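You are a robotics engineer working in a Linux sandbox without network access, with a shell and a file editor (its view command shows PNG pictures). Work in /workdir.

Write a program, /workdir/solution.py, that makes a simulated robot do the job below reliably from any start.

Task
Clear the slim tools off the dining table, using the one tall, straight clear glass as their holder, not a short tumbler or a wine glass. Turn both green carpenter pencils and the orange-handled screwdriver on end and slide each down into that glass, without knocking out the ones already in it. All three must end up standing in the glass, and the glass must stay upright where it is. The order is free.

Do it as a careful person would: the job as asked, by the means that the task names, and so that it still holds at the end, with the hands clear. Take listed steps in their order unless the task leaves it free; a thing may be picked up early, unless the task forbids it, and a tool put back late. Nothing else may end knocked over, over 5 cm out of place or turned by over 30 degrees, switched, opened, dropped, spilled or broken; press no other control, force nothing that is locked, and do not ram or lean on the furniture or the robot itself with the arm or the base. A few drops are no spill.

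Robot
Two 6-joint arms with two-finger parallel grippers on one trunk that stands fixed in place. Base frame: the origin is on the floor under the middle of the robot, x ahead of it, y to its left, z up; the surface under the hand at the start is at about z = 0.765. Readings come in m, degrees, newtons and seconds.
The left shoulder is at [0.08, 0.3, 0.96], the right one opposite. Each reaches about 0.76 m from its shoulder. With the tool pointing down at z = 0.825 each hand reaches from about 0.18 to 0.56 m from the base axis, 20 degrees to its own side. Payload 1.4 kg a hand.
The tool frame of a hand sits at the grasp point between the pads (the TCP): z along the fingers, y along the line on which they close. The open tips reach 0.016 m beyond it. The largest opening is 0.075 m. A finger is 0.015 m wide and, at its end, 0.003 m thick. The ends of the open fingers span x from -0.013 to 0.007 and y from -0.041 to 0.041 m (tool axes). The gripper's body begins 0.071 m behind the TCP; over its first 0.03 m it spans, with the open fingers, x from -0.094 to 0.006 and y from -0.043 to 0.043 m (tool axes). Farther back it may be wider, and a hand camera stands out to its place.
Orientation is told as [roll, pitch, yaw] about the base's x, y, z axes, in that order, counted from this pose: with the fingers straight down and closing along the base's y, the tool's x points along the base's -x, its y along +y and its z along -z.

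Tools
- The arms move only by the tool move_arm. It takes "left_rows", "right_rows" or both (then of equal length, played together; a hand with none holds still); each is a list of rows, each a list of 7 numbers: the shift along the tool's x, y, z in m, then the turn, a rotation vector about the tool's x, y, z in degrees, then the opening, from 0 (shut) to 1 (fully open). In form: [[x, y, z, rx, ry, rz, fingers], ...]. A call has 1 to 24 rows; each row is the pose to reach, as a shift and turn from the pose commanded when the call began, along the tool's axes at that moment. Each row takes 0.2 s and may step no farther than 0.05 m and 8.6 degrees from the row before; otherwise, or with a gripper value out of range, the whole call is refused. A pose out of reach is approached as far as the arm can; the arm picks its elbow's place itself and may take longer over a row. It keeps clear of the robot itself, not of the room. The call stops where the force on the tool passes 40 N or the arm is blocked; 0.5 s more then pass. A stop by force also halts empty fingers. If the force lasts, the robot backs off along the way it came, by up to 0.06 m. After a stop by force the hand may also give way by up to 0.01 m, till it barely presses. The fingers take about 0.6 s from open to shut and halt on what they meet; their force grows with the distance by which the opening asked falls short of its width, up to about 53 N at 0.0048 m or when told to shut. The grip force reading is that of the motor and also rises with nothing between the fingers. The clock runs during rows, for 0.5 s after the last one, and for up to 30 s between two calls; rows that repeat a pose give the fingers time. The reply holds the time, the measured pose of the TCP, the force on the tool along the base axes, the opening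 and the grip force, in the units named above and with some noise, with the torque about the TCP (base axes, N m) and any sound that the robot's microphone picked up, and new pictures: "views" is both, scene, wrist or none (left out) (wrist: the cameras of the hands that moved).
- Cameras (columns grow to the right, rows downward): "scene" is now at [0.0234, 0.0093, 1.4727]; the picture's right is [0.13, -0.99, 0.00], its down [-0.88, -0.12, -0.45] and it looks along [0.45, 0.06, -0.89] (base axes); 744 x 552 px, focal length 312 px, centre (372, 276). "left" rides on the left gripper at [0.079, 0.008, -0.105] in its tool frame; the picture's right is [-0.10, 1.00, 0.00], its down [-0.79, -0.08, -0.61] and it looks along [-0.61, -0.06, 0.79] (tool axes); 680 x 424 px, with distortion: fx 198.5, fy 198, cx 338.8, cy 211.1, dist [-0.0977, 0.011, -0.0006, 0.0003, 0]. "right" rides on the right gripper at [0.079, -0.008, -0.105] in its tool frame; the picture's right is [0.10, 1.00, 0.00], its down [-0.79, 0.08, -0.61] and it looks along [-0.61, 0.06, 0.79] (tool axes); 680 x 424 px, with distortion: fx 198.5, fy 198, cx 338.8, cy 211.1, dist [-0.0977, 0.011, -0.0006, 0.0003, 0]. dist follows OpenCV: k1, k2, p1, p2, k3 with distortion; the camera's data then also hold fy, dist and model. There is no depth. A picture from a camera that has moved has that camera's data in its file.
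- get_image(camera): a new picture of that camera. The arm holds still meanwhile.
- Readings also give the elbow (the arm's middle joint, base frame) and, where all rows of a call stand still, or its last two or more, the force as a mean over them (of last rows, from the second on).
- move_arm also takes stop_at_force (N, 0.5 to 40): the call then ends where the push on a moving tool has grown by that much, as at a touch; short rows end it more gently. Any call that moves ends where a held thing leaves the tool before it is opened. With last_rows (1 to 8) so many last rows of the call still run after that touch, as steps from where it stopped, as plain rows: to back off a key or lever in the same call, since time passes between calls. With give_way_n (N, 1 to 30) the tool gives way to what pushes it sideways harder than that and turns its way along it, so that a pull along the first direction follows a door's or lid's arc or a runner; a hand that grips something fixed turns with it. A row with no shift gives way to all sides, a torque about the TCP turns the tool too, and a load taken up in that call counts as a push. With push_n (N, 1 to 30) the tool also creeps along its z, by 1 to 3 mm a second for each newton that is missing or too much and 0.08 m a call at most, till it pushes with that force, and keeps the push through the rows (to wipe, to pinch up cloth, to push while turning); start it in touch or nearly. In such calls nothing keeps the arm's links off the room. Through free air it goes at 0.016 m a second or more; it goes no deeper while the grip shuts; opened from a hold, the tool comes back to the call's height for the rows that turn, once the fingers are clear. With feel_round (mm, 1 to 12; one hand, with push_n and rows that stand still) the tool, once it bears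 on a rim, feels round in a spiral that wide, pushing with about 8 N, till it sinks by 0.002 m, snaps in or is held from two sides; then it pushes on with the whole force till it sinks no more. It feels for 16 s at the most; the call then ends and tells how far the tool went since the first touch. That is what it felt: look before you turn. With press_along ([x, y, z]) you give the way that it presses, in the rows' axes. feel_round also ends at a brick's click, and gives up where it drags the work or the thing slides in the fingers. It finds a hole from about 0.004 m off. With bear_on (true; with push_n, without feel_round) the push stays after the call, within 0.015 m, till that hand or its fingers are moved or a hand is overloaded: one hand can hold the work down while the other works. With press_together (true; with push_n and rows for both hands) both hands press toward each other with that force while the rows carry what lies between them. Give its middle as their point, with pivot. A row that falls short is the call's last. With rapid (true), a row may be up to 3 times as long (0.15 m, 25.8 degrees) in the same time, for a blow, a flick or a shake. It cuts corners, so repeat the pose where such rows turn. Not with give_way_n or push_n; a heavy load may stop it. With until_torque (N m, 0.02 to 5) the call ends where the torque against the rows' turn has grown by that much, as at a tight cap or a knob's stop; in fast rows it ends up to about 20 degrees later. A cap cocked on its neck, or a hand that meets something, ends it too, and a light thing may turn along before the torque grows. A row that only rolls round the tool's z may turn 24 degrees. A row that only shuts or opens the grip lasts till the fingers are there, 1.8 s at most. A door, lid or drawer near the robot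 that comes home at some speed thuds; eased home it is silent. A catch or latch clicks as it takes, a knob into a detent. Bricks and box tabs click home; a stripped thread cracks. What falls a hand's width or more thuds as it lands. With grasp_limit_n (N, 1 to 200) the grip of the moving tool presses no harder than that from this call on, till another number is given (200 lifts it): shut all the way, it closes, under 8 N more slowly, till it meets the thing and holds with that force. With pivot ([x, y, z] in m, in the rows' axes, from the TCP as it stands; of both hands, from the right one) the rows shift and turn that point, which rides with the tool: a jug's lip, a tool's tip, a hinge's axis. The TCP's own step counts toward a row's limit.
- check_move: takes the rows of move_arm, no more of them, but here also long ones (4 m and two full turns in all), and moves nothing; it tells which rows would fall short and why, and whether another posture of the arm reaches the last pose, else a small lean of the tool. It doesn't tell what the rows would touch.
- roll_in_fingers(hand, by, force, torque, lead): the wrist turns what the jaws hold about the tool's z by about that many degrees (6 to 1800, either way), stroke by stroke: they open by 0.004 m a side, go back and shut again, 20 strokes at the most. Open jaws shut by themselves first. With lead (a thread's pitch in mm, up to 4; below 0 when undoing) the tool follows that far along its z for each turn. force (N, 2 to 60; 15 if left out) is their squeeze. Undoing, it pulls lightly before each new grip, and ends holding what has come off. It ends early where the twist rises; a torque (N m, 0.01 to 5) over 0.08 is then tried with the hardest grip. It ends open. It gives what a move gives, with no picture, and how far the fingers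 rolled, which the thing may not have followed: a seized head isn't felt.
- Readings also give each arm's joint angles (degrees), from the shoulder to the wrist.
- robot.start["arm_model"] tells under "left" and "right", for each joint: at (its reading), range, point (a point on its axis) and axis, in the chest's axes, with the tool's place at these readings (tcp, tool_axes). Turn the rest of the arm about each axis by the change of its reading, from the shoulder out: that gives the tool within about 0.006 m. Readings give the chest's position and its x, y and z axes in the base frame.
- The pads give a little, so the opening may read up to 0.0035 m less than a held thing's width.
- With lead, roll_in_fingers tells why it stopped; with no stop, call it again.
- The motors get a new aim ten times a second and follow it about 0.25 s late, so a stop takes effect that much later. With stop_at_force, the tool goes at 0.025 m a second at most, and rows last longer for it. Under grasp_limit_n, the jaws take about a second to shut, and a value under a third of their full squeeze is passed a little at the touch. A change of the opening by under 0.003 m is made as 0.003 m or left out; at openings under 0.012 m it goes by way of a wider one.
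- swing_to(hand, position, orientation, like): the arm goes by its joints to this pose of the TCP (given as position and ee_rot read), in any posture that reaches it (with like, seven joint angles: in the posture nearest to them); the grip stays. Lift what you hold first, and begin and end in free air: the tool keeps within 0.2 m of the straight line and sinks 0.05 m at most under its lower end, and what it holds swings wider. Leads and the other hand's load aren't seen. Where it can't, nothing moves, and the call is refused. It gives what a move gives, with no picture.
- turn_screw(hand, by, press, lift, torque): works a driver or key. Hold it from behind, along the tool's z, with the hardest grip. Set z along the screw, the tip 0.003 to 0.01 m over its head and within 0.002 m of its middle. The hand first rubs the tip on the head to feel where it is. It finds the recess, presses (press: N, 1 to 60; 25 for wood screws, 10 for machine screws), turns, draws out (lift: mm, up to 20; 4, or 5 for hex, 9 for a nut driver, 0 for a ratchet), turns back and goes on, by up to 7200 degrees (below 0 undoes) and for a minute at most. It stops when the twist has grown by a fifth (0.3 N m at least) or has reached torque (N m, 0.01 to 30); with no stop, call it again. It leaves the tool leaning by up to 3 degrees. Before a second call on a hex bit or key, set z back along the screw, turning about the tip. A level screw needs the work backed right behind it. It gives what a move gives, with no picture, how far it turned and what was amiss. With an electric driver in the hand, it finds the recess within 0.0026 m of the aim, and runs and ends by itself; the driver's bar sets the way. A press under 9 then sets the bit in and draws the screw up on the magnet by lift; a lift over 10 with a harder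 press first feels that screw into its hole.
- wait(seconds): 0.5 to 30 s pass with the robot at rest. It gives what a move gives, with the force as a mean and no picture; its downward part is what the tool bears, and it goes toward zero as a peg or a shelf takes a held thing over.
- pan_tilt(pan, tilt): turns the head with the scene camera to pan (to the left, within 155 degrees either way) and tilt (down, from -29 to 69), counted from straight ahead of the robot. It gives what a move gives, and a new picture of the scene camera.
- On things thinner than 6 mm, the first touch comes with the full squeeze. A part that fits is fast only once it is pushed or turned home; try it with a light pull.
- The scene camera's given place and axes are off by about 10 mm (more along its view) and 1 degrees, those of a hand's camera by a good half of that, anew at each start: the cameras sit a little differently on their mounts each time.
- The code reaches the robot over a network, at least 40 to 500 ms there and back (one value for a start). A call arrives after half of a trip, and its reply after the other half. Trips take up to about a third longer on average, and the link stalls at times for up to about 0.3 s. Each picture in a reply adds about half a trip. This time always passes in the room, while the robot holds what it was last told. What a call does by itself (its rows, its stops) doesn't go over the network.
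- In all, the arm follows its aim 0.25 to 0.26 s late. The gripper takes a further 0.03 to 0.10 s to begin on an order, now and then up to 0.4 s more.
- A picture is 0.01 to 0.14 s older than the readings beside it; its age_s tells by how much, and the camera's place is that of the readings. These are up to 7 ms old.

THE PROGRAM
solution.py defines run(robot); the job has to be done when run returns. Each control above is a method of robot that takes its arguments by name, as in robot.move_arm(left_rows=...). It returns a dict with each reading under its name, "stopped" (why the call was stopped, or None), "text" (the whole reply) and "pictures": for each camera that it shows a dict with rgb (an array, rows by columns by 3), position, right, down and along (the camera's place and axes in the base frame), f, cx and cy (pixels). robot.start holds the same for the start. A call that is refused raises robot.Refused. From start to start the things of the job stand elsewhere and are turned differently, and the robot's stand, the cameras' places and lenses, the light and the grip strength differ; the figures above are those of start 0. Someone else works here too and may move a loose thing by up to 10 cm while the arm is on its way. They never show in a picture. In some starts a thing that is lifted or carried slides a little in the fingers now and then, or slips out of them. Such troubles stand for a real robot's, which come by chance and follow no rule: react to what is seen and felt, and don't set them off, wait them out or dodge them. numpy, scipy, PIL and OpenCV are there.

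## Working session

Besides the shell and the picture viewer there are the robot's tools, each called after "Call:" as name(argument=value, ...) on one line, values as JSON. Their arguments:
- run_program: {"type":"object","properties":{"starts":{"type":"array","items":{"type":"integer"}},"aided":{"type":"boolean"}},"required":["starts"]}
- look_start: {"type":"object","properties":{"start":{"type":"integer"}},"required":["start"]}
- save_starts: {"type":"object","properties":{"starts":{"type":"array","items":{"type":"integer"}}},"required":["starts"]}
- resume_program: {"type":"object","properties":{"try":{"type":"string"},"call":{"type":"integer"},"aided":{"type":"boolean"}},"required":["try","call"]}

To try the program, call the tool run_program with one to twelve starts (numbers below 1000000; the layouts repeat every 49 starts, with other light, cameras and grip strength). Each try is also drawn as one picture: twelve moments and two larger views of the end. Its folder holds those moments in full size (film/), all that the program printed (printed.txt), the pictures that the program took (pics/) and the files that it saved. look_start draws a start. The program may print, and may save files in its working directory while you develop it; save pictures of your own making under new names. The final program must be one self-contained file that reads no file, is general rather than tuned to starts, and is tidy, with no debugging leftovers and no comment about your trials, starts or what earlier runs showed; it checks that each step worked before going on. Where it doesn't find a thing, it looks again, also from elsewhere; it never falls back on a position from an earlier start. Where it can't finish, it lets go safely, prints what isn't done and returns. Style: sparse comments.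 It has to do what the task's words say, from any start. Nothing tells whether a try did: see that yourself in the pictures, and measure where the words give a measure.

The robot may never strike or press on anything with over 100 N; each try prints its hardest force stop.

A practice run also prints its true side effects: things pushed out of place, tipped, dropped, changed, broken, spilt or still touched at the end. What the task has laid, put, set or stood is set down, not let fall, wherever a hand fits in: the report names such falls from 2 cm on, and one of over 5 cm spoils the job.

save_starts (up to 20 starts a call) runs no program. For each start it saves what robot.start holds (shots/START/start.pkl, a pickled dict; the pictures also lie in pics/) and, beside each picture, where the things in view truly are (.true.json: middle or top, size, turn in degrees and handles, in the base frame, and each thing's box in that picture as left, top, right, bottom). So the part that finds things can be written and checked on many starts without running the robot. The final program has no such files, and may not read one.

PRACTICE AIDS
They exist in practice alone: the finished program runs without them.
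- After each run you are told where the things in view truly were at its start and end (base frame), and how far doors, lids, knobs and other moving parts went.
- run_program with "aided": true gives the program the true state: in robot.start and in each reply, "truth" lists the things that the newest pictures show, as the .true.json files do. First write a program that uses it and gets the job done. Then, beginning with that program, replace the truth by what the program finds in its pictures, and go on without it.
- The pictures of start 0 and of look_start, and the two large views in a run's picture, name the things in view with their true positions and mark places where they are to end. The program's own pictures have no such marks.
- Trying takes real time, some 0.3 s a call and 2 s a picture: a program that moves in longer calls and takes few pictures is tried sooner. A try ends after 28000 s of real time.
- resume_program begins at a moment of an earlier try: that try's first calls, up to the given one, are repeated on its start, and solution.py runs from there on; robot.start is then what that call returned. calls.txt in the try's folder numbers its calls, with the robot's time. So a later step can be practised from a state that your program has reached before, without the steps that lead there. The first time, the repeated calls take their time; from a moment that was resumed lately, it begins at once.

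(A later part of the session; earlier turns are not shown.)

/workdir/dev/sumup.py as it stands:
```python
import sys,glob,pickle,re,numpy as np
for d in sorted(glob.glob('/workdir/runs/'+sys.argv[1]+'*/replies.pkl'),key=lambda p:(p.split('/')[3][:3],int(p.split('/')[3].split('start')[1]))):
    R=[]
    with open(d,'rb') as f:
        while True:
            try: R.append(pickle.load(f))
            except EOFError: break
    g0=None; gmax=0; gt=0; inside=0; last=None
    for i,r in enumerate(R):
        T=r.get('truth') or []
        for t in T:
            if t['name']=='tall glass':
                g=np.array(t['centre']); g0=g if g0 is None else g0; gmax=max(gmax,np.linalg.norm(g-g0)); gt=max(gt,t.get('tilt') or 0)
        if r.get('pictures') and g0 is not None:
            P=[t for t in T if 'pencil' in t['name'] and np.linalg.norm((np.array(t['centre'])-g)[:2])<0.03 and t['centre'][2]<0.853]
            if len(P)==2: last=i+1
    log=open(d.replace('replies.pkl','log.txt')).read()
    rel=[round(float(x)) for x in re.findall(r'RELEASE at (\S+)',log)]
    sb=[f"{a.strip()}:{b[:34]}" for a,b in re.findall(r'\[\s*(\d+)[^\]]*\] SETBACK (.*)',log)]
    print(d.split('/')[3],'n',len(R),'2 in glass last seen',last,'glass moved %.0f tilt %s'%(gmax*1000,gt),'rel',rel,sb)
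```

```bash
cd /workdir; sed -n 341,670p src/p7_job.py
```

```text
                return
            before = lag
        raise Trouble("the table was not felt")

    # Handling

    def hold(self, state=None):
        return Hold(self.carried.kind, (state or self.belief)["hold"])

    def foot(self):
        place, axes = self.pose(self.carried.arm)
        return place + axes @ self.hold().foot()[0]

    def check_grip(self):
        if self.carried.arm.width < EMPTY:
            raise Trouble(f"the {self.carried.kind} is not in the fingers")

    def see_tool(self, tool, arm):
        return (tool.name in self.notice(self.picture(arm.hand))
                or tool.name in self.notice(self.head_picture(tool.marks(self.belief)[0])))

    def approach(self, tool):
        """Brings a hand over the tool, looking on the way, and returns the plan that holds there."""
        plan = NO_PLAN
        for _ in range(8):
            plan = self.planner.plan(tool, *tool.line(self.belief), plan)
            trace("PLAN", tool.name, plan)
            if not np.isfinite(plan.cost):
                raise Trouble(f"no grip on the {tool.kind} is within reach")
            arm = self.arms[plan.hand]
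            if plan.hand not in self.calibrated:
                self.calibrate(plan.hand, tool.marks(self.belief)[0])
                continue
            goal = self.belief.solve(arm.hand, *grip_pose(tool.kind, plan.grip, *tool.line(self.belief), HOVER))[0]
            if self.pose(arm)[0][2] > RIM + 0.1:
                path = self.room.route(arm.hand, arm.q, goal, WIDEST)
                high = np.nonzero(forward(arm.hand, path)[0][:, 2] > RIM + 0.09)[0]
                self.travel(arm, path[min(high.max(initial=0) + 1, len(path) - 1)], WIDEST)
                self.notice(self.head_picture(tool.marks(self.belief)[0]))
                self.notice(self.picture(arm.hand))
                continue
            self.travel(arm, goal, jaw_gap(tool.kind, plan.grip))
            if not self.see_tool(tool, arm):
                self.planner.failed[plan.hand, plan.grip] += 0.7
                raise Trouble(f"the {tool.kind} is no longer where it was")
            place, axes = grip_pose(tool.kind, plan.grip, *tool.line(self.belief), HOVER)
            cost = self.planner.gripping(arm.hand, tool.kind, plan.grip,
                                         *(v[None] for v in tool.line(self.belief)), [tool.name])[0][0]
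            here, here_axes = self.pose(arm)
            if np.isfinite(cost) and np.linalg.norm(place - here) < 0.02 and axes[:, 0] @ here_axes[:, 0] > 0.97:
                return plan
        raise Trouble(f"the hand did not get over the {tool.kind}")

    def pick(self, tool, plan):
        arm, kind = self.arms[plan.hand], tool.kind
        self.planner.failed[plan.hand, plan.grip] += 0.7
        for _ in range(4):
            self.glide(arm, *grip_pose(kind, plan.grip, *tool.line(self.belief), 0.018))
            seen = self.see_tool(tool, arm)
            place, axes = grip_pose(kind, plan.grip, *tool.line(self.belief))
            off = np.linalg.norm((place - self.pose(arm)[0])[:2])
            if not seen or off > 0.02:
                raise Trouble(f"the {kind} is no longer where it was")
            if off < 0.004:
                break
        self.touch_table(arm, place, axes)
        self.belief.reset("hold", Hold.of(kind, *tool.line(self.belief), *self.pose(arm)).state,
                          [0.003, 0.002, 0.001, 0.04, 0.015])
        self.carried, self.setbacks = Carried(arm, kind, plan, []), 0
        self.tools.remove(tool)
        self.refresh()
        arm.grip(0)
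        trace_hold(self)
        self.check_grip()
        self.withdraw(arm, HOVER * UP)
        self.check_grip()

    def held_sightings(self, view):
        """A measurement for each thing in the picture that may be the held tool."""
        arm, kind = self.carried[:2]
        shape = SHAPES[kind]
        alongs = np.array(shape.marks if kind == "pencil" else (shape.marks[1], shape.length))

        def marks(state):
            place, axes = self.belief.tool_pose(arm.hand, view.q[arm.hand], state)
            return [place + apply(axes, self.hold(state).point(along)) for along in alongs]

        def among_pencils(points):
            return behind_glass(view, points, self.room.glass) & (kind == "pencil" and self.stowed[kind] > 0)

        a, b = marks(self.belief)
        way, sight = unit(b - a), a - self.belief.correct(view).eye
        plane = Plane(view, a, unit(sight - (sight @ way) * way), among_pencils)
        for sighting in find_pencils(plane) if kind == "pencil" else find_blades(plane, way):
            astray = to_segment(sighting.marks.mean(0), a, b) if kind == "pencil" else np.linalg.norm(sighting.marks[0] - a)
            if astray < 0.05:
                order = slice(None, None, 1 if (sighting.marks[1] - sighting.marks[0]) @ way > 0 else -1)
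                ends = sighting.marks[order]
                clear = sighting.clear[order] & ~hidden(view, ends, 0) & ~among_pencils(ends)
                clear[0] |= kind == "screwdriver"
                clear &= np.abs(alongs - self.hold().state[0]) > 0.025
                trace("   held", view.camera, clear, ((ends - [a, b]) * 1000).round(0).tolist())
                yield self.belief.rod_misfit(view, view.project(ends), clear, marks, HELD_NOISE[kind])

    def see_held(self, views):
        """Measures how the tool lies in the hand, first by its line, then by its marks; returns if it was seen."""
        def take(misfit, part, gate=14):
            return self.belief.update(lambda state: misfit(state)[:, part], gate)

        line, marks, taken = slice(0, 2), slice(2, None), []
        for options in [list(self.held_sightings(view)) for view in views]:
            best = min(options, key=lambda misfit: take(misfit, line, 0), default=None)
            trace("    fit line", [round(take(m, line, 0), 1) for m in options])
            if best and take(best, line) < 14:
                taken.append(best)
        for misfit in taken:
            trace("    fit marks", round(take(misfit, marks, 0), 1))
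            take(misfit, marks)
        trace_hold(self)
        return bool(taken)

    def look_at_work(self, play):
        """Looks at the glass and at the held tool, which may have slid by play; returns if each was seen."""
        self.carried.arm.settle()
        self.check_grip()
        views = [self.head_picture(self.room.glass), self.picture(self.carried.arm.hand)]
        glass = any([self.see_glass(view) for view in views])
        self.refresh()
        self.belief.loosen("hold", play * np.array(PLAY[self.carried.kind]))
        held = self.see_held(views)
        trace_belief(self, "both", (glass, held))
        return glass, held

    def lay_down(self):
        """Sets the held tool down on bare table, where it can be taken well."""
        arm, kind, plan, _ = self.carried
        target, grip = plan.target, self.hold().grip(plan.grip)
        if target is None or self.setbacks:
            places = self.planner.better_places(kind, self.pose(arm)[0])
            cost, target = self.planner.laying(arm.hand, kind, grip, arm.q, places)
            if not np.isfinite(cost):
                raise Trouble(f"there is no place to lay the {kind} down")
        self.travel(arm, self.belief.solve(arm.hand, *grip_pose(kind, grip, *target, HOVER))[0], load=self.hold().load())
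        self.look_at_work(1)
        grip = self.hold().grip(grip)
        self.glide(arm, *grip_pose(kind, grip, *target, 0.015))
        self.check_grip()
        self.touch_table(arm, *grip_pose(kind, grip, *target))
        self.let_go(jaw_gap(kind, grip))
        self.withdraw(arm, HOVER * UP)

    def let_go(self, opening):
        arm, self.carried = self.carried.arm, None
        if not self.setbacks:
            self.planner.failed.clear()
        arm.grip(opening)

    def bring_to_glass(self):
        """Turns the held tool on end beside the glass's mouth; returns the hand's heading."""
        arm, kind = self.carried[:2]
        blind, seen = np.zeros(len(HEADINGS)), False
        for _ in range(6):
            cost, q = self.planner.standing(arm.hand, self.hold())
            cost += blind + 0.3 * np.abs(q - arm.q).max(-1)
            best = cost.argmin()
            trace("   heading", np.degrees(HEADINGS[best]), cost[best])
            if not np.isfinite(cost[best]):
                raise Trouble(f"the {kind} cannot be brought to the glass as it is held")
            shift = np.linalg.norm(forward(arm.hand, q[best])[0] - forward(arm.hand, arm.q)[0])
            if seen and shift < 0.03 and self.foot()[2] > RIM + 0.015:
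                return HEADINGS[best]
            self.travel(arm, q[best], load=self.hold().load())
            seen = all(self.look_at_work(1))
            blind += 2 * (not seen) * (np.cos(HEADINGS - HEADINGS[best]) > 0.85)
        raise Trouble(f"the {kind} or the glass is not in sight")

    def stand_in_glass(self):
        """Slides the held tool down into the glass along its own length and leaves it there."""
        arm, kind, _, tried = self.carried
        heading = self.bring_to_glass()
        foot, top = self.planner.entry(arm.hand, self.hold(), heading, self.contents, tried)
        down = unit(foot - top)

        def on_line(height):
            return self.room.glass + foot + down * (height - foot[2]) / down[2]

        def go(height):
            return self.glide(arm, *self.hold().upright(on_line(height), heading, down), 0.5)[2]

        def check():
            lost = not self.look_at_work(0.3)[1] and self.foot()[2] > RIM
            if lost or np.linalg.norm(self.foot() - on_line(self.foot()[2])) > 0.02:
                raise Trouble(f"the {kind} is not in line with the glass")

        go(RIM + OVER_RIM)
        check()
        height = RIM + 0.014
        go(height)
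        tried.append(top)
        while height > (bottom := max(lowest_foot(self.hold(), foot, heading, down), GLASS_FLOOR - 0.008)) + 0.001:
            before, height, droop = height, max(height - 0.012, bottom), arm.droop
            lag = go(height)
            trace("   down", height, lag * 1000)
            if lag > 0.0045 and height > GLASS_FLOOR + 0.004:
                lag = go(height)
                trace("   down again", height, lag * 1000)
            trace_hold(self)
            self.check_grip()
            if lag > 0.0045:
                arm.droop = droop
                self.glide(arm, *self.pose(arm), in_air=False)
                break
            if height < RIM - 0.045 <= before:
                check()
        trace("   RELEASE at", (self.foot()[2] - GLASS_FLOOR) * 1000)
        if self.foot()[2] > max(bottom, GLASS_FLOOR) + (0.012 if len(tried) < 3 else 0.03):
            if kind == "screwdriver" and self.contents and self.foot()[2] < RIM - 0.08:
                # The handle rests on a pencil: rocking it tips that pencil toward the wall.
                nearest = min((end for _, end in self.contents), key=lambda end: np.linalg.norm(end - top))
                rocked = unit(down - 0.13 * unit(nearest - top + 1e-6))
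                self.glide(arm, *self.hold().upright(self.foot() - 0.003 * UP, heading, rocked), 0.4, in_air=False)
                self.withdraw(arm, 0.015 * UP)
            go(RIM + OVER_RIM)
            raise Trouble(f"the {kind} did not slide down")
        self.left_at_glass()
        self.stowed[kind] += 1
        self.let_go(arm.width + 0.011)
        self.withdraw(arm, (0.03 if kind == "pencil" else 0.01) * UP)
            arm.grip(WIDEST)
        self.withdraw(arm, 0.04 * UP - 0.07 * level(heading))

    def left_at_glass(self):
        """Notes that the carried tool may now stand in the glass."""
        if self.carried.kind == "pencil":
            self.recount = self.stowed["pencil"] + 1
        else:
            self.room.glass_top = GLASS_FLOOR + SHAPES["screwdriver"].length

    def back_off(self):
        """After a setback, finds out if the tool is still held and lifts the hands clear."""
        self.setbacks += 1
        if self.carried:
            self.carried.arm.grip(0)
            if self.carried.arm.width < EMPTY:
                if np.linalg.norm((self.foot() - self.room.glass)[:2]) < 0.08:
                    self.left_at_glass()
                self.let_go(0.025)
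        for arm in self.arms.values():
            lowest = self.foot() if self.carried and arm is self.carried.arm else self.pose(arm)[0]
            on_end = self.pose(arm)[0][2] - lowest[2] > 0.08
            at_glass = self.room.glass is not None and np.linalg.norm((lowest - self.room.glass)[:2]) < 0.06
            rise = (self.room.glass_top + OVER_RIM if on_end or at_glass else TABLE + HOVER) - lowest[2]
            if rise > 0.01:
                self.withdraw(arm, rise * UP)

    # The whole

    def unfold(self):
        for arm in self.arms.values():
            raised = arm.q + np.radians([0, -15, 0, 5, 0, 0])
            arm.follow([raised, np.r_[raised[0], PARKED[1:]], PARKED])

    def next_tool(self):
        """Pencils go first, for the screwdriver's handle would be in the fingers' way."""
        for kind, shape in SHAPES.items():
            if not self.stowed["screwdriver"]:
                if self.stowed[kind] < shape.count and not self.lying(kind):
                    self.search(kind)
                tools = [tool for tool in self.lying(kind) if tool.tries < 5]
                if tools:
                    return min(tools, key=lambda tool: tool.tries + np.linalg.norm(self.belief[tool.name][:2]))
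        return None

    def step(self):
        """Does what is due next; returns True when nothing is."""
        if self.carried:
            if self.carried.plan.target or self.setbacks >= 3:
                self.lay_down()
            else:
                self.stand_in_glass()
            return False
        most, self.recount = self.recount, 0
        if most:
            self.look_into_glass(most)
        self.survey()
        tool = self.next_tool()
        if tool:
            tool.tries += 1
            self.pick(tool, self.approach(tool))
        return tool is None

    def attempt(self, action):
        try:
            return action()
        except (Trouble, self.robot.Refused) as trouble:
            print("Setback:", trouble)
            trace("SETBACK", trouble)
            if action != self.back_off:
                self.attempt(self.back_off)
            return False

    def work(self):
        self.attempt(self.unfold)
        for _ in range(45):
            if self.attempt(self.step) or self.setbacks > 12:
                break
        for _ in range(3):
            if self.carried:
                self.attempt(self.lay_down)
        for arm in self.arms.values():
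            self.attempt(lambda: self.park(arm))
        undone = [f"{shape.count - self.stowed[kind]} {kind}" for kind, shape in SHAPES.items()
                  if self.stowed[kind] < shape.count]
        print("Not done: " + " and ".join(undone) + " not in the glass" if undone else "All three stand in the glass.")


def run(robot):
    trace_note(robot.start)
    Job(robot).work()
```

Call:
run_program(starts=[71,72,73,74,75,76,77,78,79,80,81,82], aided=true)

```text
start 71: the program ran to its end; ended at 425 s after 217 calls; force stops 0; side effects: none; picture: runs/026_start71/film.png
truly, at the start (base frame, m): carpenter pencil middle [0.388, -0.159, 0.768], turned -112.0 degrees; tall glass middle [0.518, 0.003, 0.84], turned -104.0 degrees; carpenter pencil middle [0.352, -0.354, 0.768], turned -52.0 degrees; cross screwdriver middle [0.33, 0.358, 0.78], turned -125.0 degrees; vegetable oil bottle middle [0.6, -0.536, 0.905], turned 101.0 degrees; lid middle [0.6, -0.536, 1.036], turned 101.0 degrees; elderflower bottle middle [0.6, -0.624, 0.918], turned 109.0 degrees; lid middle [0.6, -0.624, 1.06], turned 109.0 degrees; blue-rimmed plate middle [0.785, 0.15, 0.786], turned 89.0 degrees; blue-rimmed plate middle [0.784, 0.15, 0.78], turned 91.0 degrees; blue-rimmed plate middle [0.784, 0.151, 0.773], turned 91.0 degrees; bottle tray middle [0.6, -0.67, 0.775], turned 90.0 degrees
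truly, at the end (base frame, m): carpenter pencil middle [0.524, 0.011, 0.847], turned -124.0 degrees; tall glass middle [0.518, 0.003, 0.84], turned -104.0 degrees; carpenter pencil middle [0.511, 0.004, 0.846], turned -76.0 degrees; cross screwdriver middle [0.512, -0.003, 0.877], turned -21.0 degrees
All three stand in the glass.

start 72: the program ran to its end; ended at 633 s after 253 calls; force stops 0; side effects: none; picture: runs/026_start72/film.png
truly, at the start (base frame, m): carpenter pencil middle [0.369, -0.267, 0.768], turned 35.0 degrees; tall glass middle [0.519, -0.189, 0.84], turned 44.0 degrees; carpenter pencil middle [0.395, -0.384, 0.768], turned 0.0 degrees; cross screwdriver middle [0.41, 0.153, 0.78], turned 34.0 degrees; vegetable oil bottle middle [0.6, -0.586, 0.905], turned 101.0 degrees; lid middle [0.6, -0.586, 1.036], turned 101.0 degrees; elderflower bottle middle [0.6, -0.674, 0.918], turned 109.0 degrees; blue-rimmed plate middle [0.785, 0.1, 0.786], turned 89.0 degrees; blue-rimmed plate middle [0.784, 0.1, 0.78], turned 91.0 degrees; blue-rimmed plate middle [0.784, 0.101, 0.773], turned 91.0 degrees
truly, at the end (base frame, m): carpenter pencil middle [0.53, -0.191, 0.847], turned -124.0 degrees; tall glass middle [0.519, -0.189, 0.84], turned 44.0 degrees; carpenter pencil middle [0.522, -0.179, 0.847], turned -119.0 degrees; cross screwdriver middle [0.517, -0.194, 0.878], turned 164.0 degrees
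Setback: the pencil is no longer where it was
All three stand in the glass.

start 73: the program ran to its end; ended at 491 s after 237 calls; force stops 0; side effects: none; picture: runs/026_start73/film.png
truly, at the start (base frame, m): carpenter pencil middle [0.475, -0.067, 0.768], turned -45.0 degrees; tall glass middle [0.517, 0.063, 0.84], turned -30.0 degrees; carpenter pencil middle [0.292, -0.197, 0.768], turned 170.0 degrees; cross screwdriver middle [0.738, 0.25, 0.78], turned 160.0 degrees; vegetable oil bottle middle [0.328, -0.52, 0.905], turned 56.0 degrees; elderflower bottle middle [0.266, -0.583, 0.918], turned 64.0 degrees; lid middle [0.266, -0.583, 1.06], turned 64.0 degrees; bottle tray middle [0.233, -0.615, 0.775], turned 45.0 degrees; wine glass middle [0.51, -0.675, 0.852], turned 48.0 degrees; condiment bottle middle [0.204, -0.645, 0.885], turned 40.0 degrees; tumbler middle [0.647, -0.632, 0.813], turned 51.0 degrees; tumbler middle [0.715, -0.572, 0.813], turned 51.0 degrees; wine glass middle [0.451, -0.733, 0.852], turned 47.0 degrees; tumbler middle [0.779, -0.505, 0.813], turned 47.0 degrees
truly, at the end (base frame, m): carpenter pencil middle [0.521, 0.073, 0.847], turned -108.0 degrees; tall glass middle [0.517, 0.063, 0.84], turned -30.0 degrees; carpenter pencil middle [0.532, 0.064, 0.847], turned -88.0 degrees; cross screwdriver middle [0.509, 0.052, 0.878], turned -1.0 degrees; lid middle [0.328, -0.52, 1.036], turned 56.0 degrees; lid middle [0.266, -0.583, 1.06], turned 64.0 degrees
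Setback: the pencil is no longer where it was
All three stand in the glass.

start 74: the program ran to its end; ended at 414 s after 219 calls; force stops 0; side effects: none; picture: runs/026_start74/film.png
truly, at the start (base frame, m): carpenter pencil middle [0.482, -0.232, 0.768], turned 170.0 degrees; tall glass middle [0.502, -0.021, 0.84], turned 13.0 degrees; carpenter pencil middle [0.34, -0.415, 0.768], turned 63.0 degrees; cross screwdriver middle [0.53, 0.186, 0.78], turned -137.0 degrees; vegetable oil bottle middle [0.6, -0.536, 0.905], turned 101.0 degrees; lid middle [0.6, -0.536, 1.036], turned 101.0 degrees; elderflower bottle middle [0.6, -0.624, 0.918], turned 109.0 degrees; lid middle [0.6, -0.624, 1.06], turned 109.0 degrees; blue-rimmed plate middle [0.785, 0.15, 0.786], turned 89.0 degrees; blue-rimmed plate middle [0.784, 0.15, 0.78], turned 91.0 degrees; blue-rimmed plate middle [0.784, 0.151, 0.773], turned 91.0 degrees; bottle tray middle [0.6, -0.67, 0.775], turned 90.0 degrees
truly, at the end (base frame, m): carpenter pencil middle [0.5, -0.008, 0.847], turned -98.0 degrees; tall glass middle [0.502, -0.021, 0.84], turned 12.0 degrees; carpenter pencil middle [0.511, -0.02, 0.847], turned -127.0 degrees; cross screwdriver middle [0.497, -0.027, 0.878], turned 161.0 degrees
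Setback: the right arm was stopped: stopped in row 5 (right hand): the held thing left the tool; the commanded pose is now the measured one
Setback: the left arm was stopped: stopped in row 5 (left hand): the held thing left the tool; the commanded pose is now the measured one
All three stand in the glass.

start 75: the program ran to its end; ended at 453 s after 235 calls; force stops 0; side effects: none; picture: runs/026_start75/film.png
truly, at the start (base frame, m): carpenter pencil middle [0.325, -0.17, 0.768], turned 171.0 degrees; tall glass middle [0.578, -0.059, 0.84], turned -179.0 degrees; carpenter pencil middle [0.418, -0.375, 0.768], turned 144.0 degrees; cross screwdriver middle [0.367, 0.058, 0.78], turned 2.0 degrees; vegetable oil bottle middle [0.6, -0.486, 0.905], turned 101.0 degrees; lid middle [0.6, -0.486, 1.036], turned 101.0 degrees; elderflower bottle middle [0.6, -0.574, 0.918], turned 109.0 degrees; lid middle [0.6, -0.574, 1.06], turned 109.0 degrees; bottle tray middle [0.6, -0.62, 0.775], turned 90.0 degrees; condiment bottle middle [0.6, -0.662, 0.885], turned 85.0 degrees; blue-rimmed plate middle [0.785, 0.2, 0.786], turned 89.0 degrees; blue-rimmed plate middle [0.784, 0.2, 0.78], turned 91.0 degrees; blue-rimmed plate middle [0.784, 0.201, 0.773], turned 91.0 degrees; lid middle [0.6, -0.662, 0.996], turned 85.0 degrees
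truly, at the end (base frame, m): carpenter pencil middle [0.584, -0.05, 0.847], turned -117.0 degrees; tall glass middle [0.578, -0.059, 0.84], turned -179.0 degrees; cross screwdriver middle [0.567, -0.067, 0.878], turned 108.0 degrees
All three stand in the glass.

start 76: the program ran to its end; ended at 554 s after 278 calls; force stops 0; side effects: none; picture: runs/026_start76/film.png
truly, at the start (base frame, m): carpenter pencil middle [0.385, -0.407, 0.768], turned -163.0 degrees; tall glass middle [0.326, -0.211, 0.84], turned 55.0 degrees; carpenter pencil middle [0.442, -0.562, 0.768], turned -111.0 degrees; cross screwdriver middle [0.498, -0.042, 0.78], turned -171.0 degrees; vegetable oil bottle middle [0.6, -0.586, 0.905], turned 101.0 degrees; lid middle [0.6, -0.586, 1.036], turned 101.0 degrees; elderflower bottle middle [0.6, -0.674, 0.918], turned 109.0 degrees; blue-rimmed plate middle [0.785, 0.1, 0.786], turned 89.0 degrees; blue-rimmed plate middle [0.784, 0.1, 0.78], turned 91.0 degrees; blue-rimmed plate middle [0.784, 0.101, 0.773], turned 91.0 degrees
truly, at the end (base frame, m): carpenter pencil middle [0.334, -0.208, 0.847], turned -145.0 degrees; tall glass middle [0.326, -0.211, 0.84], turned 55.0 degrees; carpenter pencil middle [0.324, -0.197, 0.847], turned -152.0 degrees; cross screwdriver middle [0.325, -0.211, 0.877], turned -57.0 degrees
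Setback: the right arm was stopped: stopped in row 5 (right hand): the held thing left the tool; the commanded pose is now the measured one
Setback: the right arm was stopped: stopped in row 5 (right hand): the held thing left the tool; the commanded pose is now the measured one
Setback: the right arm was stopped: stopped in row 5 (right hand): the held thing left the tool; the commanded pose is now the measured one
All three stand in the glass.

start 77: the program ran to its end; ended at 621 s after 246 calls; force stops 0; side effects: none; picture: runs/026_start77/film.png
truly, at the start (base frame, m): carpenter pencil middle [0.336, 0.129, 0.768], turned 19.0 degrees; tall glass middle [0.318, 0.24, 0.84], turned -39.0 degrees; carpenter pencil middle [0.567, 0.122, 0.768], turned 73.0 degrees; cross screwdriver middle [0.207, 0.518, 0.78], turned -5.0 degrees; blue-rimmed plate middle [0.414, 0.697, 0.786], turned 134.0 degrees; blue-rimmed plate middle [0.413, 0.696, 0.78], turned 136.0 degrees; blue-rimmed plate middle [0.413, 0.697, 0.773], turned 136.0 degrees; tumbler middle [0.687, 0.602, 0.813], turned 136.0 degrees; vegetable oil bottle middle [0.768, 0.081, 0.905], turned 146.0 degrees; tumbler middle [0.753, 0.532, 0.813], turned 137.0 degrees
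truly, at the end (base frame, m): carpenter pencil middle [0.328, 0.231, 0.847], turned 166.0 degrees; tall glass middle [0.318, 0.24, 0.84], turned -39.0 degrees; carpenter pencil middle [0.317, 0.251, 0.847], turned -29.0 degrees; cross screwdriver middle [0.31, 0.241, 0.878], turned -97.0 degrees
Setback: the pencil is no longer where it was
Setback: the right arm was stopped: stopped in row 5 (right hand): the held thing left the tool; the commanded pose is now the measured one
All three stand in the glass.

start 78: the program ran to its end; ended at 464 s after 242 calls; force stops 0; side effects: none; picture: runs/026_start78/film.png
truly, at the start (base frame, m): carpenter pencil middle [0.233, -0.13, 0.768], turned -102.0 degrees; tall glass middle [0.321, -0.195, 0.84], turned -148.0 degrees; carpenter pencil middle [0.225, -0.384, 0.768], turned 123.0 degrees; cross screwdriver middle [0.526, 0.05, 0.78], turned 171.0 degrees; blue-rimmed plate middle [0.626, -0.414, 0.786], turned 44.0 degrees; blue-rimmed plate middle [0.625, -0.413, 0.78], turned 46.0 degrees; blue-rimmed plate middle [0.626, -0.413, 0.773], turned 46.0 degrees; tumbler middle [0.531, -0.687, 0.813], turned 46.0 degrees
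truly, at the end (base frame, m): carpenter pencil middle [0.325, -0.186, 0.847], turned -118.0 degrees; tall glass middle [0.321, -0.195, 0.84], turned -148.0 degrees; carpenter pencil middle [0.32, -0.192, 0.846], turned -79.0 degrees; cross screwdriver middle [0.321, -0.201, 0.879], turned 139.0 degrees
All three stand in the glass.

start 79: the program ran to its end; ended at 377 s after 174 calls; force stops 0; side effects: none; picture: runs/026_start79/film.png
truly, at the start (base frame, m): carpenter pencil middle [0.321, -0.134, 0.768], turned -100.0 degrees; tall glass middle [0.444, -0.097, 0.84], turned -32.0 degrees; carpenter pencil middle [0.451, -0.329, 0.768], turned -151.0 degrees; cross screwdriver middle [0.434, 0.066, 0.78], turned -103.0 degrees; vegetable oil bottle middle [0.6, -0.586, 0.905], turned 101.0 degrees; lid middle [0.6, -0.586, 1.036], turned 101.0 degrees; elderflower bottle middle [0.6, -0.674, 0.918], turned 109.0 degrees; blue-rimmed plate middle [0.785, 0.1, 0.786], turned 89.0 degrees; blue-rimmed plate middle [0.784, 0.1, 0.78], turned 91.0 degrees; blue-rimmed plate middle [0.784, 0.101, 0.773], turned 91.0 degrees
truly, at the end (base frame, m): carpenter pencil middle [0.45, -0.085, 0.847], turned -116.0 degrees; tall glass middle [0.444, -0.097, 0.84], turned -32.0 degrees; carpenter pencil middle [0.442, -0.09, 0.847], turned -113.0 degrees; cross screwdriver middle [0.436, -0.1, 0.877], turned -41.0 degrees
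All three stand in the glass.

start 80: the program ran to its end; ended at 414 s after 208 calls; force stops 0; side effects: none; picture: runs/026_start80/film.png
truly, at the start (base frame, m): carpenter pencil middle [0.243, 0.098, 0.768], turned 76.0 degrees; tall glass middle [0.504, 0.187, 0.84], turned -110.0 degrees; carpenter pencil middle [0.255, -0.128, 0.768], turned 144.0 degrees; cross screwdriver middle [0.425, 0.495, 0.78], turned -6.0 degrees; vegetable oil bottle middle [0.55, -0.536, 0.905], turned 101.0 degrees; elderflower bottle middle [0.55, -0.624, 0.918], turned 109.0 degrees; blue-rimmed plate middle [0.735, 0.15, 0.786], turned 89.0 degrees; blue-rimmed plate middle [0.734, 0.15, 0.78], turned 91.0 degrees; blue-rimmed plate middle [0.734, 0.151, 0.773], turned 91.0 degrees; bottle tray middle [0.55, -0.67, 0.775], turned 90.0 degrees; condiment bottle middle [0.55, -0.712, 0.885], turned 85.0 degrees; wine glass middle [0.788, -0.517, 0.852], turned 93.0 degrees
truly, at the end (base frame, m): carpenter pencil middle [0.509, 0.175, 0.847], turned -34.0 degrees; tall glass middle [0.504, 0.187, 0.84], turned -110.0 degrees; carpenter pencil middle [0.501, 0.185, 0.846], turned 62.0 degrees; cross screwdriver middle [0.51, 0.193, 0.879], turned 139.0 degrees
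All three stand in the glass.

start 81: the program ran to its end; ended at 644 s after 305 calls; force stops 1, the hardest at 40 N; side effects: none; picture: runs/026_start81/film.png
truly, at the start (base frame, m): carpenter pencil middle [0.384, -0.191, 0.768], turned 169.0 degrees; tall glass middle [0.519, -0.09, 0.84], turned 97.0 degrees; carpenter pencil middle [0.398, -0.283, 0.768], turned -30.0 degrees; cross screwdriver middle [0.514, 0.252, 0.78], turned 127.0 degrees; vegetable oil bottle middle [0.6, -0.536, 0.905], turned 101.0 degrees; lid middle [0.6, -0.536, 1.036], turned 101.0 degrees; elderflower bottle middle [0.6, -0.624, 0.918], turned 109.0 degrees; lid middle [0.6, -0.624, 1.06], turned 109.0 degrees; blue-rimmed plate middle [0.785, 0.15, 0.786], turned 89.0 degrees; blue-rimmed plate middle [0.784, 0.15, 0.78], turned 91.0 degrees; blue-rimmed plate middle [0.784, 0.151, 0.773], turned 91.0 degrees; bottle tray middle [0.6, -0.67, 0.775], turned 90.0 degrees
truly, at the end (base frame, m): carpenter pencil middle [0.524, -0.079, 0.847], turned -121.0 degrees; tall glass middle [0.519, -0.09, 0.84], turned 97.0 degrees; carpenter pencil middle [0.528, -0.09, 0.847], turned -119.0 degrees; cross screwdriver middle [0.523, -0.096, 0.879], turned 158.0 degrees
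Setback: the right arm was stopped: stopped in row 5 (right hand): the held thing left the tool; the commanded pose is now the measured one
Setback: the left arm was stopped: stopped in row 2 (left hand): the force on the tool passed its limit at 40 N (the readings are from after the stop); the commanded pose is now the measured one
Setback: the left arm was stopped: stopped in row 5 (left hand): the held thing left the tool; the commanded pose is now the measured one
Setback: the left arm was stopped: stopped in row 1 (left hand): the held thing left the tool; the commanded pose is now the measured one
Setback: the left arm was stopped: stopped in row 5 (left hand): the held thing left the tool; the commanded pose is now the measured one
All three stand in the glass.

start 82: the program ran to its end; ended at 753 s after 327 calls; force stops 0; side effects: none; picture: runs/026_start82/film.png
truly, at the start (base frame, m): carpenter pencil middle [0.34, -0.187, 0.768], turned -159.0 degrees; tall glass middle [0.438, -0.075, 0.84], turned -91.0 degrees; carpenter pencil middle [0.486, -0.335, 0.768], turned 131.0 degrees; cross screwdriver middle [0.328, 0.096, 0.78], turned 8.0 degrees; vegetable oil bottle middle [0.6, -0.536, 0.905], turned 101.0 degrees; lid middle [0.6, -0.536, 1.036], turned 101.0 degrees; elderflower bottle middle [0.6, -0.624, 0.918], turned 109.0 degrees; lid middle [0.6, -0.624, 1.06], turned 109.0 degrees; blue-rimmed plate middle [0.785, 0.15, 0.786], turned 89.0 degrees; blue-rimmed plate middle [0.784, 0.15, 0.78], turned 91.0 degrees; blue-rimmed plate middle [0.784, 0.151, 0.773], turned 91.0 degrees; bottle tray middle [0.6, -0.67, 0.775], turned 90.0 degrees
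truly, at the end (base frame, m): carpenter pencil middle [0.448, -0.067, 0.847], turned -139.0 degrees; tall glass middle [0.438, -0.075, 0.84], turned -91.0 degrees; carpenter pencil middle [0.445, -0.075, 0.847], turned 173.0 degrees; cross screwdriver middle [0.43, -0.069, 0.877], turned -89.0 degrees
Setback: the screwdriver cannot be brought to the glass as it is held
Setback: the screwdriver cannot be brought to the glass as it is held
Setback: the screwdriver cannot be brought to the glass as it is held
Setback: the screwdriver is not in line with the glass
All three stand in the glass.
```

```bash
cd /workdir; export OMP_NUM_THREADS=1; python3 dev/sumup.py 026; python3 dev/nudge.py 026; cat dev/lg.sh
```

```text
026_start71 n 218 2 in glass last seen 218 glass moved 1 tilt 1 rel [3, 6, -5] []
026_start72 n 254 2 in glass last seen 254 glass moved 3 tilt 2 rel [1, 14, -10] ['27:the pencil is no longer where it w']
026_start73 n 238 2 in glass last seen 238 glass moved 0 tilt 0 rel [7, 13, 1] ['31:the pencil is no longer where it w']
026_start74 n 220 2 in glass last seen 220 glass moved 0 tilt 0 rel [9, 10, -5] ['30:the right arm was stopped: stopped', '163:the left arm was stopped: stopped ']
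026_start75 n 236 2 in glass last seen 236 glass moved 0 tilt 0 rel [5, 10, -2] []
026_start76 n 279 2 in glass last seen 279 glass moved 0 tilt 0 rel [9, 6, 0] ['31:the right arm was stopped: stopped', '158:the right arm was stopped: stopped', '181:the right arm was stopped: stopped']
026_start77 n 247 2 in glass last seen 247 glass moved 0 tilt 0 rel [7, 9, -4] ['28:the pencil is no longer where it w', '83:the right arm was stopped: stopped']
026_start78 n 243 2 in glass last seen 243 glass moved 0 tilt 0 rel [0, 12, -9] []
026_start79 n 175 2 in glass last seen 175 glass moved 2 tilt 2 rel [10, 21, 2] []
026_start80 n 209 2 in glass last seen 209 glass moved 0 tilt 0 rel [15, 14, 1] []
026_start81 n 306 2 in glass last seen 306 glass moved 0 tilt 0 rel [9, 12, 1] ['110:the right arm was stopped: stopped', '180:the left arm was stopped: stopped ', '201:the left arm was stopped: stopped ', '222:the left arm was stopped: stopped ', '246:the left arm was stopped: stopped ']
026_start82 n 328 2 in glass last seen 328 glass moved 0 tilt 0 rel [7, 11, -1] ['240:the screwdriver cannot be brought ', '241:the screwdriver cannot be brought ', '242:the screwdriver cannot be brought ', '291:the screwdriver is not in line wit']
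026_start71 [(210, [1.0, -1.0], 1)]
     160 standing 9.4932 [-3. 9.] [-0. 21.] | 179 heading -60.0 0.3931 | 184 heading -60.0 0.1705 | 188 heading -60.0 0.1633 | 188 entry [ 9. -15.] [ 0. -10.] 2.7643
     207 down 0.797 -0.5257 | 208 down 0.785 1.2253 | 209 down 0.773 0.664 | 210 down 0.7697 2.7322 | 210 RELEASE at -4.5036
     hold [ 46.6 -11.5 0.3 31.1 0.8] mid err [-4. 7. -5.] true tilt 90 yaw 23.0 mine tilt 86 yaw -27 [0.519, 0.002, 0.84] 1 glass [-7. 7.]
026_start72 [(242, [-1.0, 0.0], 1), (243, [-2.0, -1.0], 2), (244, [1.0, 0.0], 2), (246, [2.0, 1.0], 0)]
     189 standing 17.7478 [ 6. -15.] [12. 21.] | 189 standing 10.653 [21. -9.] [21. 9.] | 214 heading -60.0 0.6515 | 219 heading -52.5 2.3492 | 219 entry [-13. -10.] [-8. -6.] 1.8684
     239 down again 0.821 -1.1834 | 240 down 0.809 0.5169 | 241 down 0.797 0.2308 | 242 down 0.785 8.0871 | 243 down again 0.785 -7.9855 | 244 down 0.773 3.8035
     hold [47.3 -5.8 1.7 22.4 1.2] mid err [ 3. 1. -15.] true tilt 86 yaw 158.0 mine tilt 87 yaw -136 [0.519, -0.189, 0.84] 0 glass [-8. 5.]
026_start79 [(166, [1.0, -2.0], 2), (168, [-1.0, 2.0], 0)]
     112 standing 17.3242 [-12. -3.] [12. 21.] | 112 standing -0.6261 [-3. 9.] [-3. 9.] | 139 heading -60.0 0.6004 | 144 heading -52.5 0.1638 | 144 entry [ 2. -17.] [-4. -9.] 1.7666
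     163 down 0.809 -0.9777 | 164 down 0.797 1.6996 | 165 down 0.785 -0.9653 | 166 down 0.773 4.5659 | 167 RELEASE at 2.0331
     hold [42.5 -7.2 2.8 31. -0.3] mid err [-0. -1. 0.] true tilt 90 yaw 28.0 mine tilt 85 yaw -49 [0.445, -0.099, 0.841] 2 glass [-1. -2.]
#!/bin/bash
# lg.sh run pattern from to
awk -v a=${3:-0} -v b=${4:-9999} '{n=substr($0,2,3)+0; if (n>=a && n<=b) print}' /workdir/runs/$1/log.txt | grep -E "$2" | sed -E 's/np\.(float64|True_|False_)\(?/\1/g; s/float64//g; s/  +/ /g; s/array//g' | cut -c1-${W:-170}
```

```bash
cd /workdir; ls runs/026_start81; grep -n -E "SETBACK|PLAN|RELEASE" runs/026_start81/printed.txt | cut -c1-220; echo; grep -n -E "SETBACK|PLAN|RELEASE" runs/026_start82/printed.txt | cut -c1-220
```

```text
calls.txt
film
film.png
log.txt
pics
printed.txt
replies.pkl
room_006.png
room_016.png
room_068.png
room_096.png
room_117.png
room_167.png
room_174.png
room_184.png
room_207.png
room_228.png
room_253.png
room_306.png
solution.py
```

```bash
cd /workdir; W=230 dev/lg.sh 026_start81 "." 160 250 | grep -v -E "fingertip|route|rim |lying" | head -120
```

```text
[160 340.5] move r [ 0.507 -0.073 1.004] lag [-1.2 -1. 2.6] q [ 41. 44. -42. 81. -31. -107.] w 0.0751 F [-4.0, -5.3, -1.7] 
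[162 343.2] look right {'glass', 'screwdriver 3'} | screwdriver 3: [-1. -2.] 2d | glass [2. 1.]
[162 343.2] standing 16.8151 [ -0. -12.] [12. 21.]
[162 343.2] standing 9.8424 [18. -3.] [18. 12.]
[163 349.5] move r [ 0.48 -0.172 1.166] lag [ 0.8 2.3 -5. ] q [ 24. 8. -24. 58. -7. -55.] w 0.0751 F [-0.1, 0.7, -1.2] 
[164 354.1] move r [ 0.3 -0.303 1.387] lag [-1.8 -1.2 0.2] q [ -1. -40. 0. 25. -0. 0.] w 0.0751 F [0.9, 1.2, 3.1] 
[167 360.4] look scene {'glass', 'screwdriver 3'} | screwdriver 3: [-1. -2.] 2d | glass [2. 1.]
[167 360.4] look scene {'glass', 'screwdriver 3'} | screwdriver 3: [-0. -2.] 2d | glass [2. 1.]
[167 360.4] look scene {'glass', 'screwdriver 3'} | screwdriver 3: [-1. -2.] 2d | glass [2. 1.]
[167 360.4] PLAN screwdriver 3 Plan(cost=2.2151261837157428), hand='left', grip=Grip(at=0.05, side=1, tilt=-5, lean=0, skew=0, cost=1.0), target=None)
[168 367.4] move l [0.472 0.223 1.178] lag [ 0.7 1.1 -1.5] q [ 0. 2. -16. 53. -17. -50.] w 0.0751 F [-4.0, -0.7, -3.8] 
[169 371.8] move l [0.568 0.202 1.013] lag [0.3 5.8 1.5] q [ 3. 45. -43. 78. -31. -108.] w 0.0751 F [-1.0, 0.0, 0.7] 
[171 374.6] look left {'screwdriver 3'} | screwdriver 3: [ 0. -2.] 2d | glass [2. 0.]
[172 378.6] move l [ 0.497 -0.076 1.031] lag [ 0.5 2.2 -6.1] q [ -30. 44. -43. 58. -26. -106.] w 0.0751 F [11.0, -5.8, 3.7] 
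[174 381.4] cap 0.0178 []
[174 381.4] look left {'glass'} | screwdriver 3: [-0. -1.] 2d | glass [2. 1.]
[174 381.4] PLAN screwdriver 3 Plan(cost=2.2067970685188936), hand='left', grip=Grip(at=0.05, side=1, tilt=-5, lean=0, skew=0, cost=1.0), target=None)
[175 386.1] move l [ 0.525 -0.05 1.004] lag [-3.3 1.9 0.5] q [-26. 48. -44. 57. -24. -97.] w 0.0751 F [-7.9, 4.3, -3.4] 
[176 386.1] look scene {'glass', 'screwdriver 3'} | screwdriver 3: [-0. -1.] 2d | glass [2. 1.]
[178 389.5] cap 0.0501 []
[178 389.5] look left {'glass'} | screwdriver 3: [-0. -1.] 2d | glass [2. 1.]
[178 389.5] PLAN screwdriver 3 Plan(cost=2.2045440538232732), hand='left', grip=Grip(at=0.05, side=1, tilt=-5, lean=0, skew=0, cost=1.0), target=None)
[179 394.6] move l [0.578 0.1 0.879] lag [-4.5 2.6 -8.9] q [-16. 64. -59. 64. -11. -29.] w 0.061 F [-2.8, -0.3, -1.3] 
[180 395.6] move l [0.57 0.104 0.871] lag [ 12.6 -88.4 22.3] q [-16. 65. -59. 66. -10. -27.] w 0.061 F [5.1, -2.1, 0.8] stopped in row 2 (left hand): the force on the tool passed its limit at 40 N (the readings are from after the 
[180 395.6] SETBACK the left arm was stopped: stopped in row 2 (left hand): the force on the tool passed its limit at 40 N (the readings are from after the stop); the commanded pose is now the measured one
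[181 401.5] move l [0.285 0.304 1.392] lag [-15.8 2.3 6.4] q [ 2. -43. 1. 24. -2. -1.] w 0.061 F [-1.3, 1.5, 3.7] 
[184 407.6] look scene {'glass', 'screwdriver 3'} | screwdriver 3: [-0. -1.] 2d | glass [2. 1.]
[184 407.6] look scene {'glass', 'screwdriver 3'} | screwdriver 3: [-0. -1.] 2d | glass [2. 1.]
[184 407.6] look scene {'glass', 'screwdriver 3'} | screwdriver 3: [-0. -1.] 2d | glass [2. 1.]
[184 407.6] PLAN screwdriver 3 Plan(cost=2.2137303483945114), hand='left', grip=Grip(at=0.05, side=1, tilt=-5, lean=0, skew=0, cost=1.0), target=None)
[185 415.6] move l [0.546 0.179 0.992] lag [1.7 1.6 8.6] q [-17. 37. -35. 61. 0. 29.] w 0.0751 F [-7.1, 2.0, -2.6] 
[186 415.6] look scene {'glass', 'screwdriver 3'} | screwdriver 3: [-0. -1.] 2d | glass [2. 1.]
[188 418.9] look left {'screwdriver 3'} | screwdriver 3: [ 0. -1.] 2d | glass [2. 1.]
[188 418.9] PLAN screwdriver 3 Plan(cost=2.2329386627971917), hand='left', grip=Grip(at=0.05, side=1, tilt=-5, lean=0, skew=0, cost=1.0), target=None)
[189 422.4] move l [0.557 0.191 0.843] lag [ 3.4 -2.6 8.9] q [-15. 64. -53. 71. -2. 37.] w 0.061 F [-15.3, 3.0, -2.2] 
[191 425.1] look left {'screwdriver 3'} | screwdriver 3: [ 1. -1.] 1d | glass [2. 0.]
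[192 427.3] move l [0.563 0.193 0.796] lag [ 8.2 -6.5 5.6] q [-15. 66. -46. 61. -2. 38.] w 0.061 F [6.4, -2.0, -0.1] 
[194 430.1] look left {'screwdriver 3'} | screwdriver 3: [ 1. -1.] 1d | glass [2. 0.]
[195 431.8] move l [0.558 0.2 0.803] lag [ 4.4 -2.7 -3.6] q [-14. 64. -44. 62. -2. 38.] w 0.061 F [11.2, -3.1, -2.8] 
[197 434.5] look left {'screwdriver 3'} | screwdriver 3: [ 1. -1.] 1d | glass [2. 1.]
[198 436.6] move l [0.561 0.199 0.787] lag [ 7.1 -1.6 6.4] q [-14. 65. -41. 57. -2. 38.] w 0.061 F [5.6, -1.4, 0.8] 
[198 436.6] touch 0.0 0.6178
[199 437.8] move l [0.561 0.198 0.787] lag [ 7. -2.5 9.4] q [-14. 64. -40. 57. -2. 38.] w 0.061 F [7.5, -1.5, 1.7] 
[199 437.8] touch 0.003 3.5381
[200 439.5] move l [0.555 0.196 0.785] lag [ 1.3 -4.4 8.1] q [-14. 64. -39. 57. -3. 38.] w 0.0317 F [3.8, -1.2, 1.1] 
[200 439.5] hold [49.4 -6.5 0. -5.3 0. ] mid err [-0. 0. -0.] true tilt 10 yaw 128.0 mine tilt 0 yaw 128 [0.519, -0.09, 0.84] 0
[201 441.2] move l [0.554 0.195 0.847] lag [ 0.7 -2.2 -2.4] q [-14. 60. -46. 67. -3. 38.] w 0.0 F [-1.5, 1.1, -2.4] stopped in row 5 (left hand): the held thing left the tool; the commanded pose is now the measured one 
[201 441.2] SETBACK the left arm was stopped: stopped in row 5 (left hand): the held thing left the tool; the commanded pose is now the measured one
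[202 442.6] move l [0.555 0.195 0.846] lag [ 0.4 -0.1 -0.8] q [-14. 60. -46. 67. -3. 38.] w 0.0 F [1.1, -0.7, 0.6] 
[203 444.1] move l [0.554 0.195 0.846] lag [-0.2 0. -0.8] q [-14. 60. -46. 67. -3. 38.] w 0.025 F [-4.2, 0.4, -0.6] 
[204 450.0] move l [0.301 0.302 1.385] lag [ 0.7 2.1 -0.4] q [ 1. -40. 0. 25. -1. -0.] w 0.025 F [-0.1, -2.4, 1.6] 
[207 455.9] PLACED screwdriver 6 [0.5477 0.204 0.7805]
[207 455.9] look scene {'glass', 'screwdriver 6'} | screwdriver 6: [-1. -3.] 5d | glass [2. 1.]
[207 455.9] look scene {'glass', 'screwdriver 6'} | screwdriver 6: [-1. -3.] 5d | glass [2. 1.]
[207 455.9] look scene {'glass', 'screwdriver 6'} | screwdriver 6: [-1. -3.] 5d | glass [2. 1.]
[207 455.9] PLAN screwdriver 6 Plan(cost=2.6174421200115088), hand='left', grip=Grip(at=0.05, side=1, tilt=-5, lean=-12, skew=0, cost=1.8), target=None)
[208 463.7] move l [0.543 0.201 0.992] lag [-1.1 -2.3 3.1] q [-16. 31. -24. 52. 7. 21.] w 0.0751 F [0.7, 0.4, 0.4] 
[209 463.7] look scene {'glass', 'screwdriver 6'} | screwdriver 6: [-1. -3.] 5d | glass [2. 1.]
[211 466.9] look left {'screwdriver 6'} | screwdriver 6: [ 0. -3.] 2d | glass [3. 0.]
[211 466.9] PLAN screwdriver 6 Plan(cost=2.614050142111303), hand='left', grip=Grip(at=0.05, side=1, tilt=-5, lean=-12, skew=0, cost=1.8), target=None)
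[212 470.0] move l [0.558 0.189 0.852] lag [ 1.9 -2. 4.8] q [-18. 54. -34. 55. 9. 29.] w 0.056 F [2.2, -1.0, 0.4] 
[214 472.8] look left {'screwdriver 6'} | screwdriver 6: [ 0. -1.] 1d | glass [2. 1.]
[215 474.8] move l [0.552 0.191 0.805] lag [ 3.1 -0.5 6.2] q [-18. 55. -26. 46. 9. 31.] w 0.056 F [-3.5, 0.9, 1.1] 
[217 477.5] look left {'screwdriver 6'} | screwdriver 6: [-0. -1.] 1d | glass [2. 1.]
[218 479.4] move l [0.553 0.189 0.793] lag [ 4.2 -0.1 8.9] q [-18. 56. -24. 43. 8. 31.] w 0.056 F [5.2, -1.6, 4.5] 
[218 479.4] touch 0.0 2.2506
[219 480.5] move l [0.553 0.189 0.793] lag [ 4. -1.4 11.5] q [-18. 56. -24. 43. 8. 31.] w 0.056 F [3.9, -1.4, 3.7] 
[219 480.5] touch 0.003 5.4649
[220 482.4] move l [0.553 0.189 0.792] lag [ 4.3 -2.1 10.7] q [-18. 56. -24. 43. 9. 31.] w 0.0331 F [2.6, -1.2, 3.9] 
[220 482.4] hold [50.1 1. 0. -5. 0. ] mid err [ 1. -2. -0.] true tilt 22 yaw 132.0 mine tilt 0 yaw 133 [0.519, -0.09, 0.84] 0
[221 484.1] move l [0.554 0.189 0.844] lag [ -1.4 1.3 -13.9] q [-18. 53. -31. 53. 9. 31.] w 0.0243 F [2.3, -1.0, -3.1] 
[221 484.1] heading -82.5 0.7787
[222 485.2] move l [0.553 0.189 0.844] lag [ 60.8 219.5 -269.3] q [-18. 53. -31. 53. 9. 31.] w 0.0 F [0.6, -1.3, -1.4] stopped in row 1 (left hand): the held thing left the tool; the commanded pose is now the measured one 
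[222 485.2] SETBACK the left arm was stopped: stopped in row 1 (left hand): the held thing left the tool; the commanded pose is now the measured one
[223 486.6] move l [0.553 0.189 0.842] lag [-0.3 0.1 -1.3] q [-18. 53. -31. 53. 9. 31.] w 0.0 F [0.1, -0.2, -0.1] 
[224 488.1] move l [0.553 0.189 0.842] lag [-0.3 0.1 -1.3] q [-18. 53. -31. 53. 9. 31.] w 0.025 F [-1.1, 0.4, -0.4] 
[225 493.9] move l [0.299 0.3 1.387] lag [-1.2 -0.1 1.1] q [ 1. -40. 0. 25. -1. -0.] w 0.025 F [-0.2, -2.3, 2.0] 
[228 499.9] PLACED screwdriver 7 [0.5427 0.1956 0.7805]
[228 499.9] look scene {'glass', 'screwdriver 7'} | screwdriver 7: [-2. -3.] 5d | glass [2. 1.]
[228 499.9] look scene {'glass', 'screwdriver 7'} | screwdriver 7: [-2. -2.] 5d | glass [2. 1.]
[228 499.9] look scene {'glass', 'screwdriver 7'} | screwdriver 7: [-2. -3.] 5d | glass [2. 1.]
[228 499.9] PLAN screwdriver 7 Plan(cost=2.7435241378882713), hand='left', grip=Grip(at=0.05, side=1, tilt=5, lean=-12, skew=0, cost=1.4666666666666668), target=None)
[229 507.4] move l [0.537 0.198 0.993] lag [-0.1 0.3 5.5] q [-17. 39. -40. 68. 9. 25.] w 0.0751 F [0.7, -0.3, 1.6] 
[230 507.4] look scene {'glass', 'screwdriver 7'} | screwdriver 7: [-2. -3.] 5d | glass [2. 1.]
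[232 510.6] look left {'screwdriver 7'} | screwdriver 7: [-1. -2.] 3d | glass [2. 1.]
[232 510.6] PLAN screwdriver 7 Plan(cost=2.50290687406365), hand='left', grip=Grip(at=0.05, side=1, tilt=5, lean=-12, skew=0, cost=1.4666666666666668), target=None)
[233 513.8] move l [0.553 0.176 0.85 ] lag [2.1 0.5 6.2] q [-21. 64. -51. 70. 13. 35.] w 0.056 F [-11.6, 5.9, -0.4] 
[235 516.6] look left {'screwdriver 7'} | screwdriver 7: [-0. -1.] 3d | glass [2. 1.]
[236 518.6] move l [0.546 0.176 0.796] lag [ 0.4 1.5 -0.8] q [-22. 66. -43. 62. 13. 35.] w 0.056 F [8.5, -2.3, -0.7] 
[238 521.4] look left {'screwdriver 7'} | screwdriver 7: [-0. -1.] 2d | glass [2. 1.]
[239 523.1] move l [0.551 0.176 0.81 ] lag [-0.6 2.7 -6.6] q [-21. 63. -40. 59. 13. 37.] w 0.056 F [8.6, -3.6, -0.6] 
[241 525.8] look left {'screwdriver 7'} | screwdriver 7: [-0. -0.] 2d | glass [2. 2.]
[242 527.8] move l [0.549 0.175 0.794] lag [3.5 1.1 7.3] q [-22. 63. -37. 56. 13. 37.] w 0.056 F [-0.2, 0.3, 1.7] 
[242 527.8] touch 0.0 4.474
[243 529.1] move l [0.55 0.176 0.791] lag [1.5 1.2 3.9] q [-21. 63. -37. 55. 13. 37.] w 0.056 F [-0.7, 0.0, 1.8] 
[243 529.1] touch 0.003 4.7761
[244 530.5] move l [0.549 0.175 0.79 ] lag [1.3 0.1 6. ] q [-22. 63. -37. 55. 13. 37.] w 0.056 F [0.4, 0.8, 1.3] 
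[244 530.5] touch 0.006 7.1082
[245 532.6] move l [0.549 0.175 0.79 ] lag [ 0.7 -0. 5.5] q [-22. 64. -37. 55. 13. 37.] w 0.0331 F [-2.7, 0.9, 1.7] 
[245 532.6] hold [47. -0.3 0. 4.3 0. ] mid err [-2. 1. 0.] true tilt 22 yaw 121.0 mine tilt 0 yaw 123 [0.519, -0.09, 0.84] 0
[246 534.8] move l [0.548 0.173 0.849] lag [ -3.5 1.2 -10.5] q [-22. 60. -45. 66. 13. 37.] w 0.0 F [-1.7, 0.5, -1.1] stopped in row 5 (left hand): the held thing left the tool; the commanded pose is now the measured one 
[246 534.8] SETBACK the left arm was stopped: stopped in row 5 (left hand): the held thing left the tool; the commanded pose is now the measured one
[247 536.1] move l [0.548 0.173 0.849] lag [0. 0. 0.] q [-22. 60. -45. 66. 13. 37.] w 0.0 F [-1.1, 0.4, -0.1] 
[248 537.6] move l [0.547 0.173 0.85 ] lag [-0.8 0.3 0. ] q [-22. 60. -45. 66. 13. 37.] w 0.025 F [-5.6, 2.2, -1.0] 
[249 541.4] move l [0.502 0.229 1.144] lag [ 0.8 -1.2 0.6] q [-12. 8. -18. 49. 3. 15.] w 0.025 F [3.8, 0.3, 3.6] 
[250 544.7] move l [0.3 0.299 1.386] lag [-0.7 -0.6 0.1] q [ 0. -40. -0. 25. -1. -0.] w 0.025 F [0.3, 0.7, 3.0] 
```

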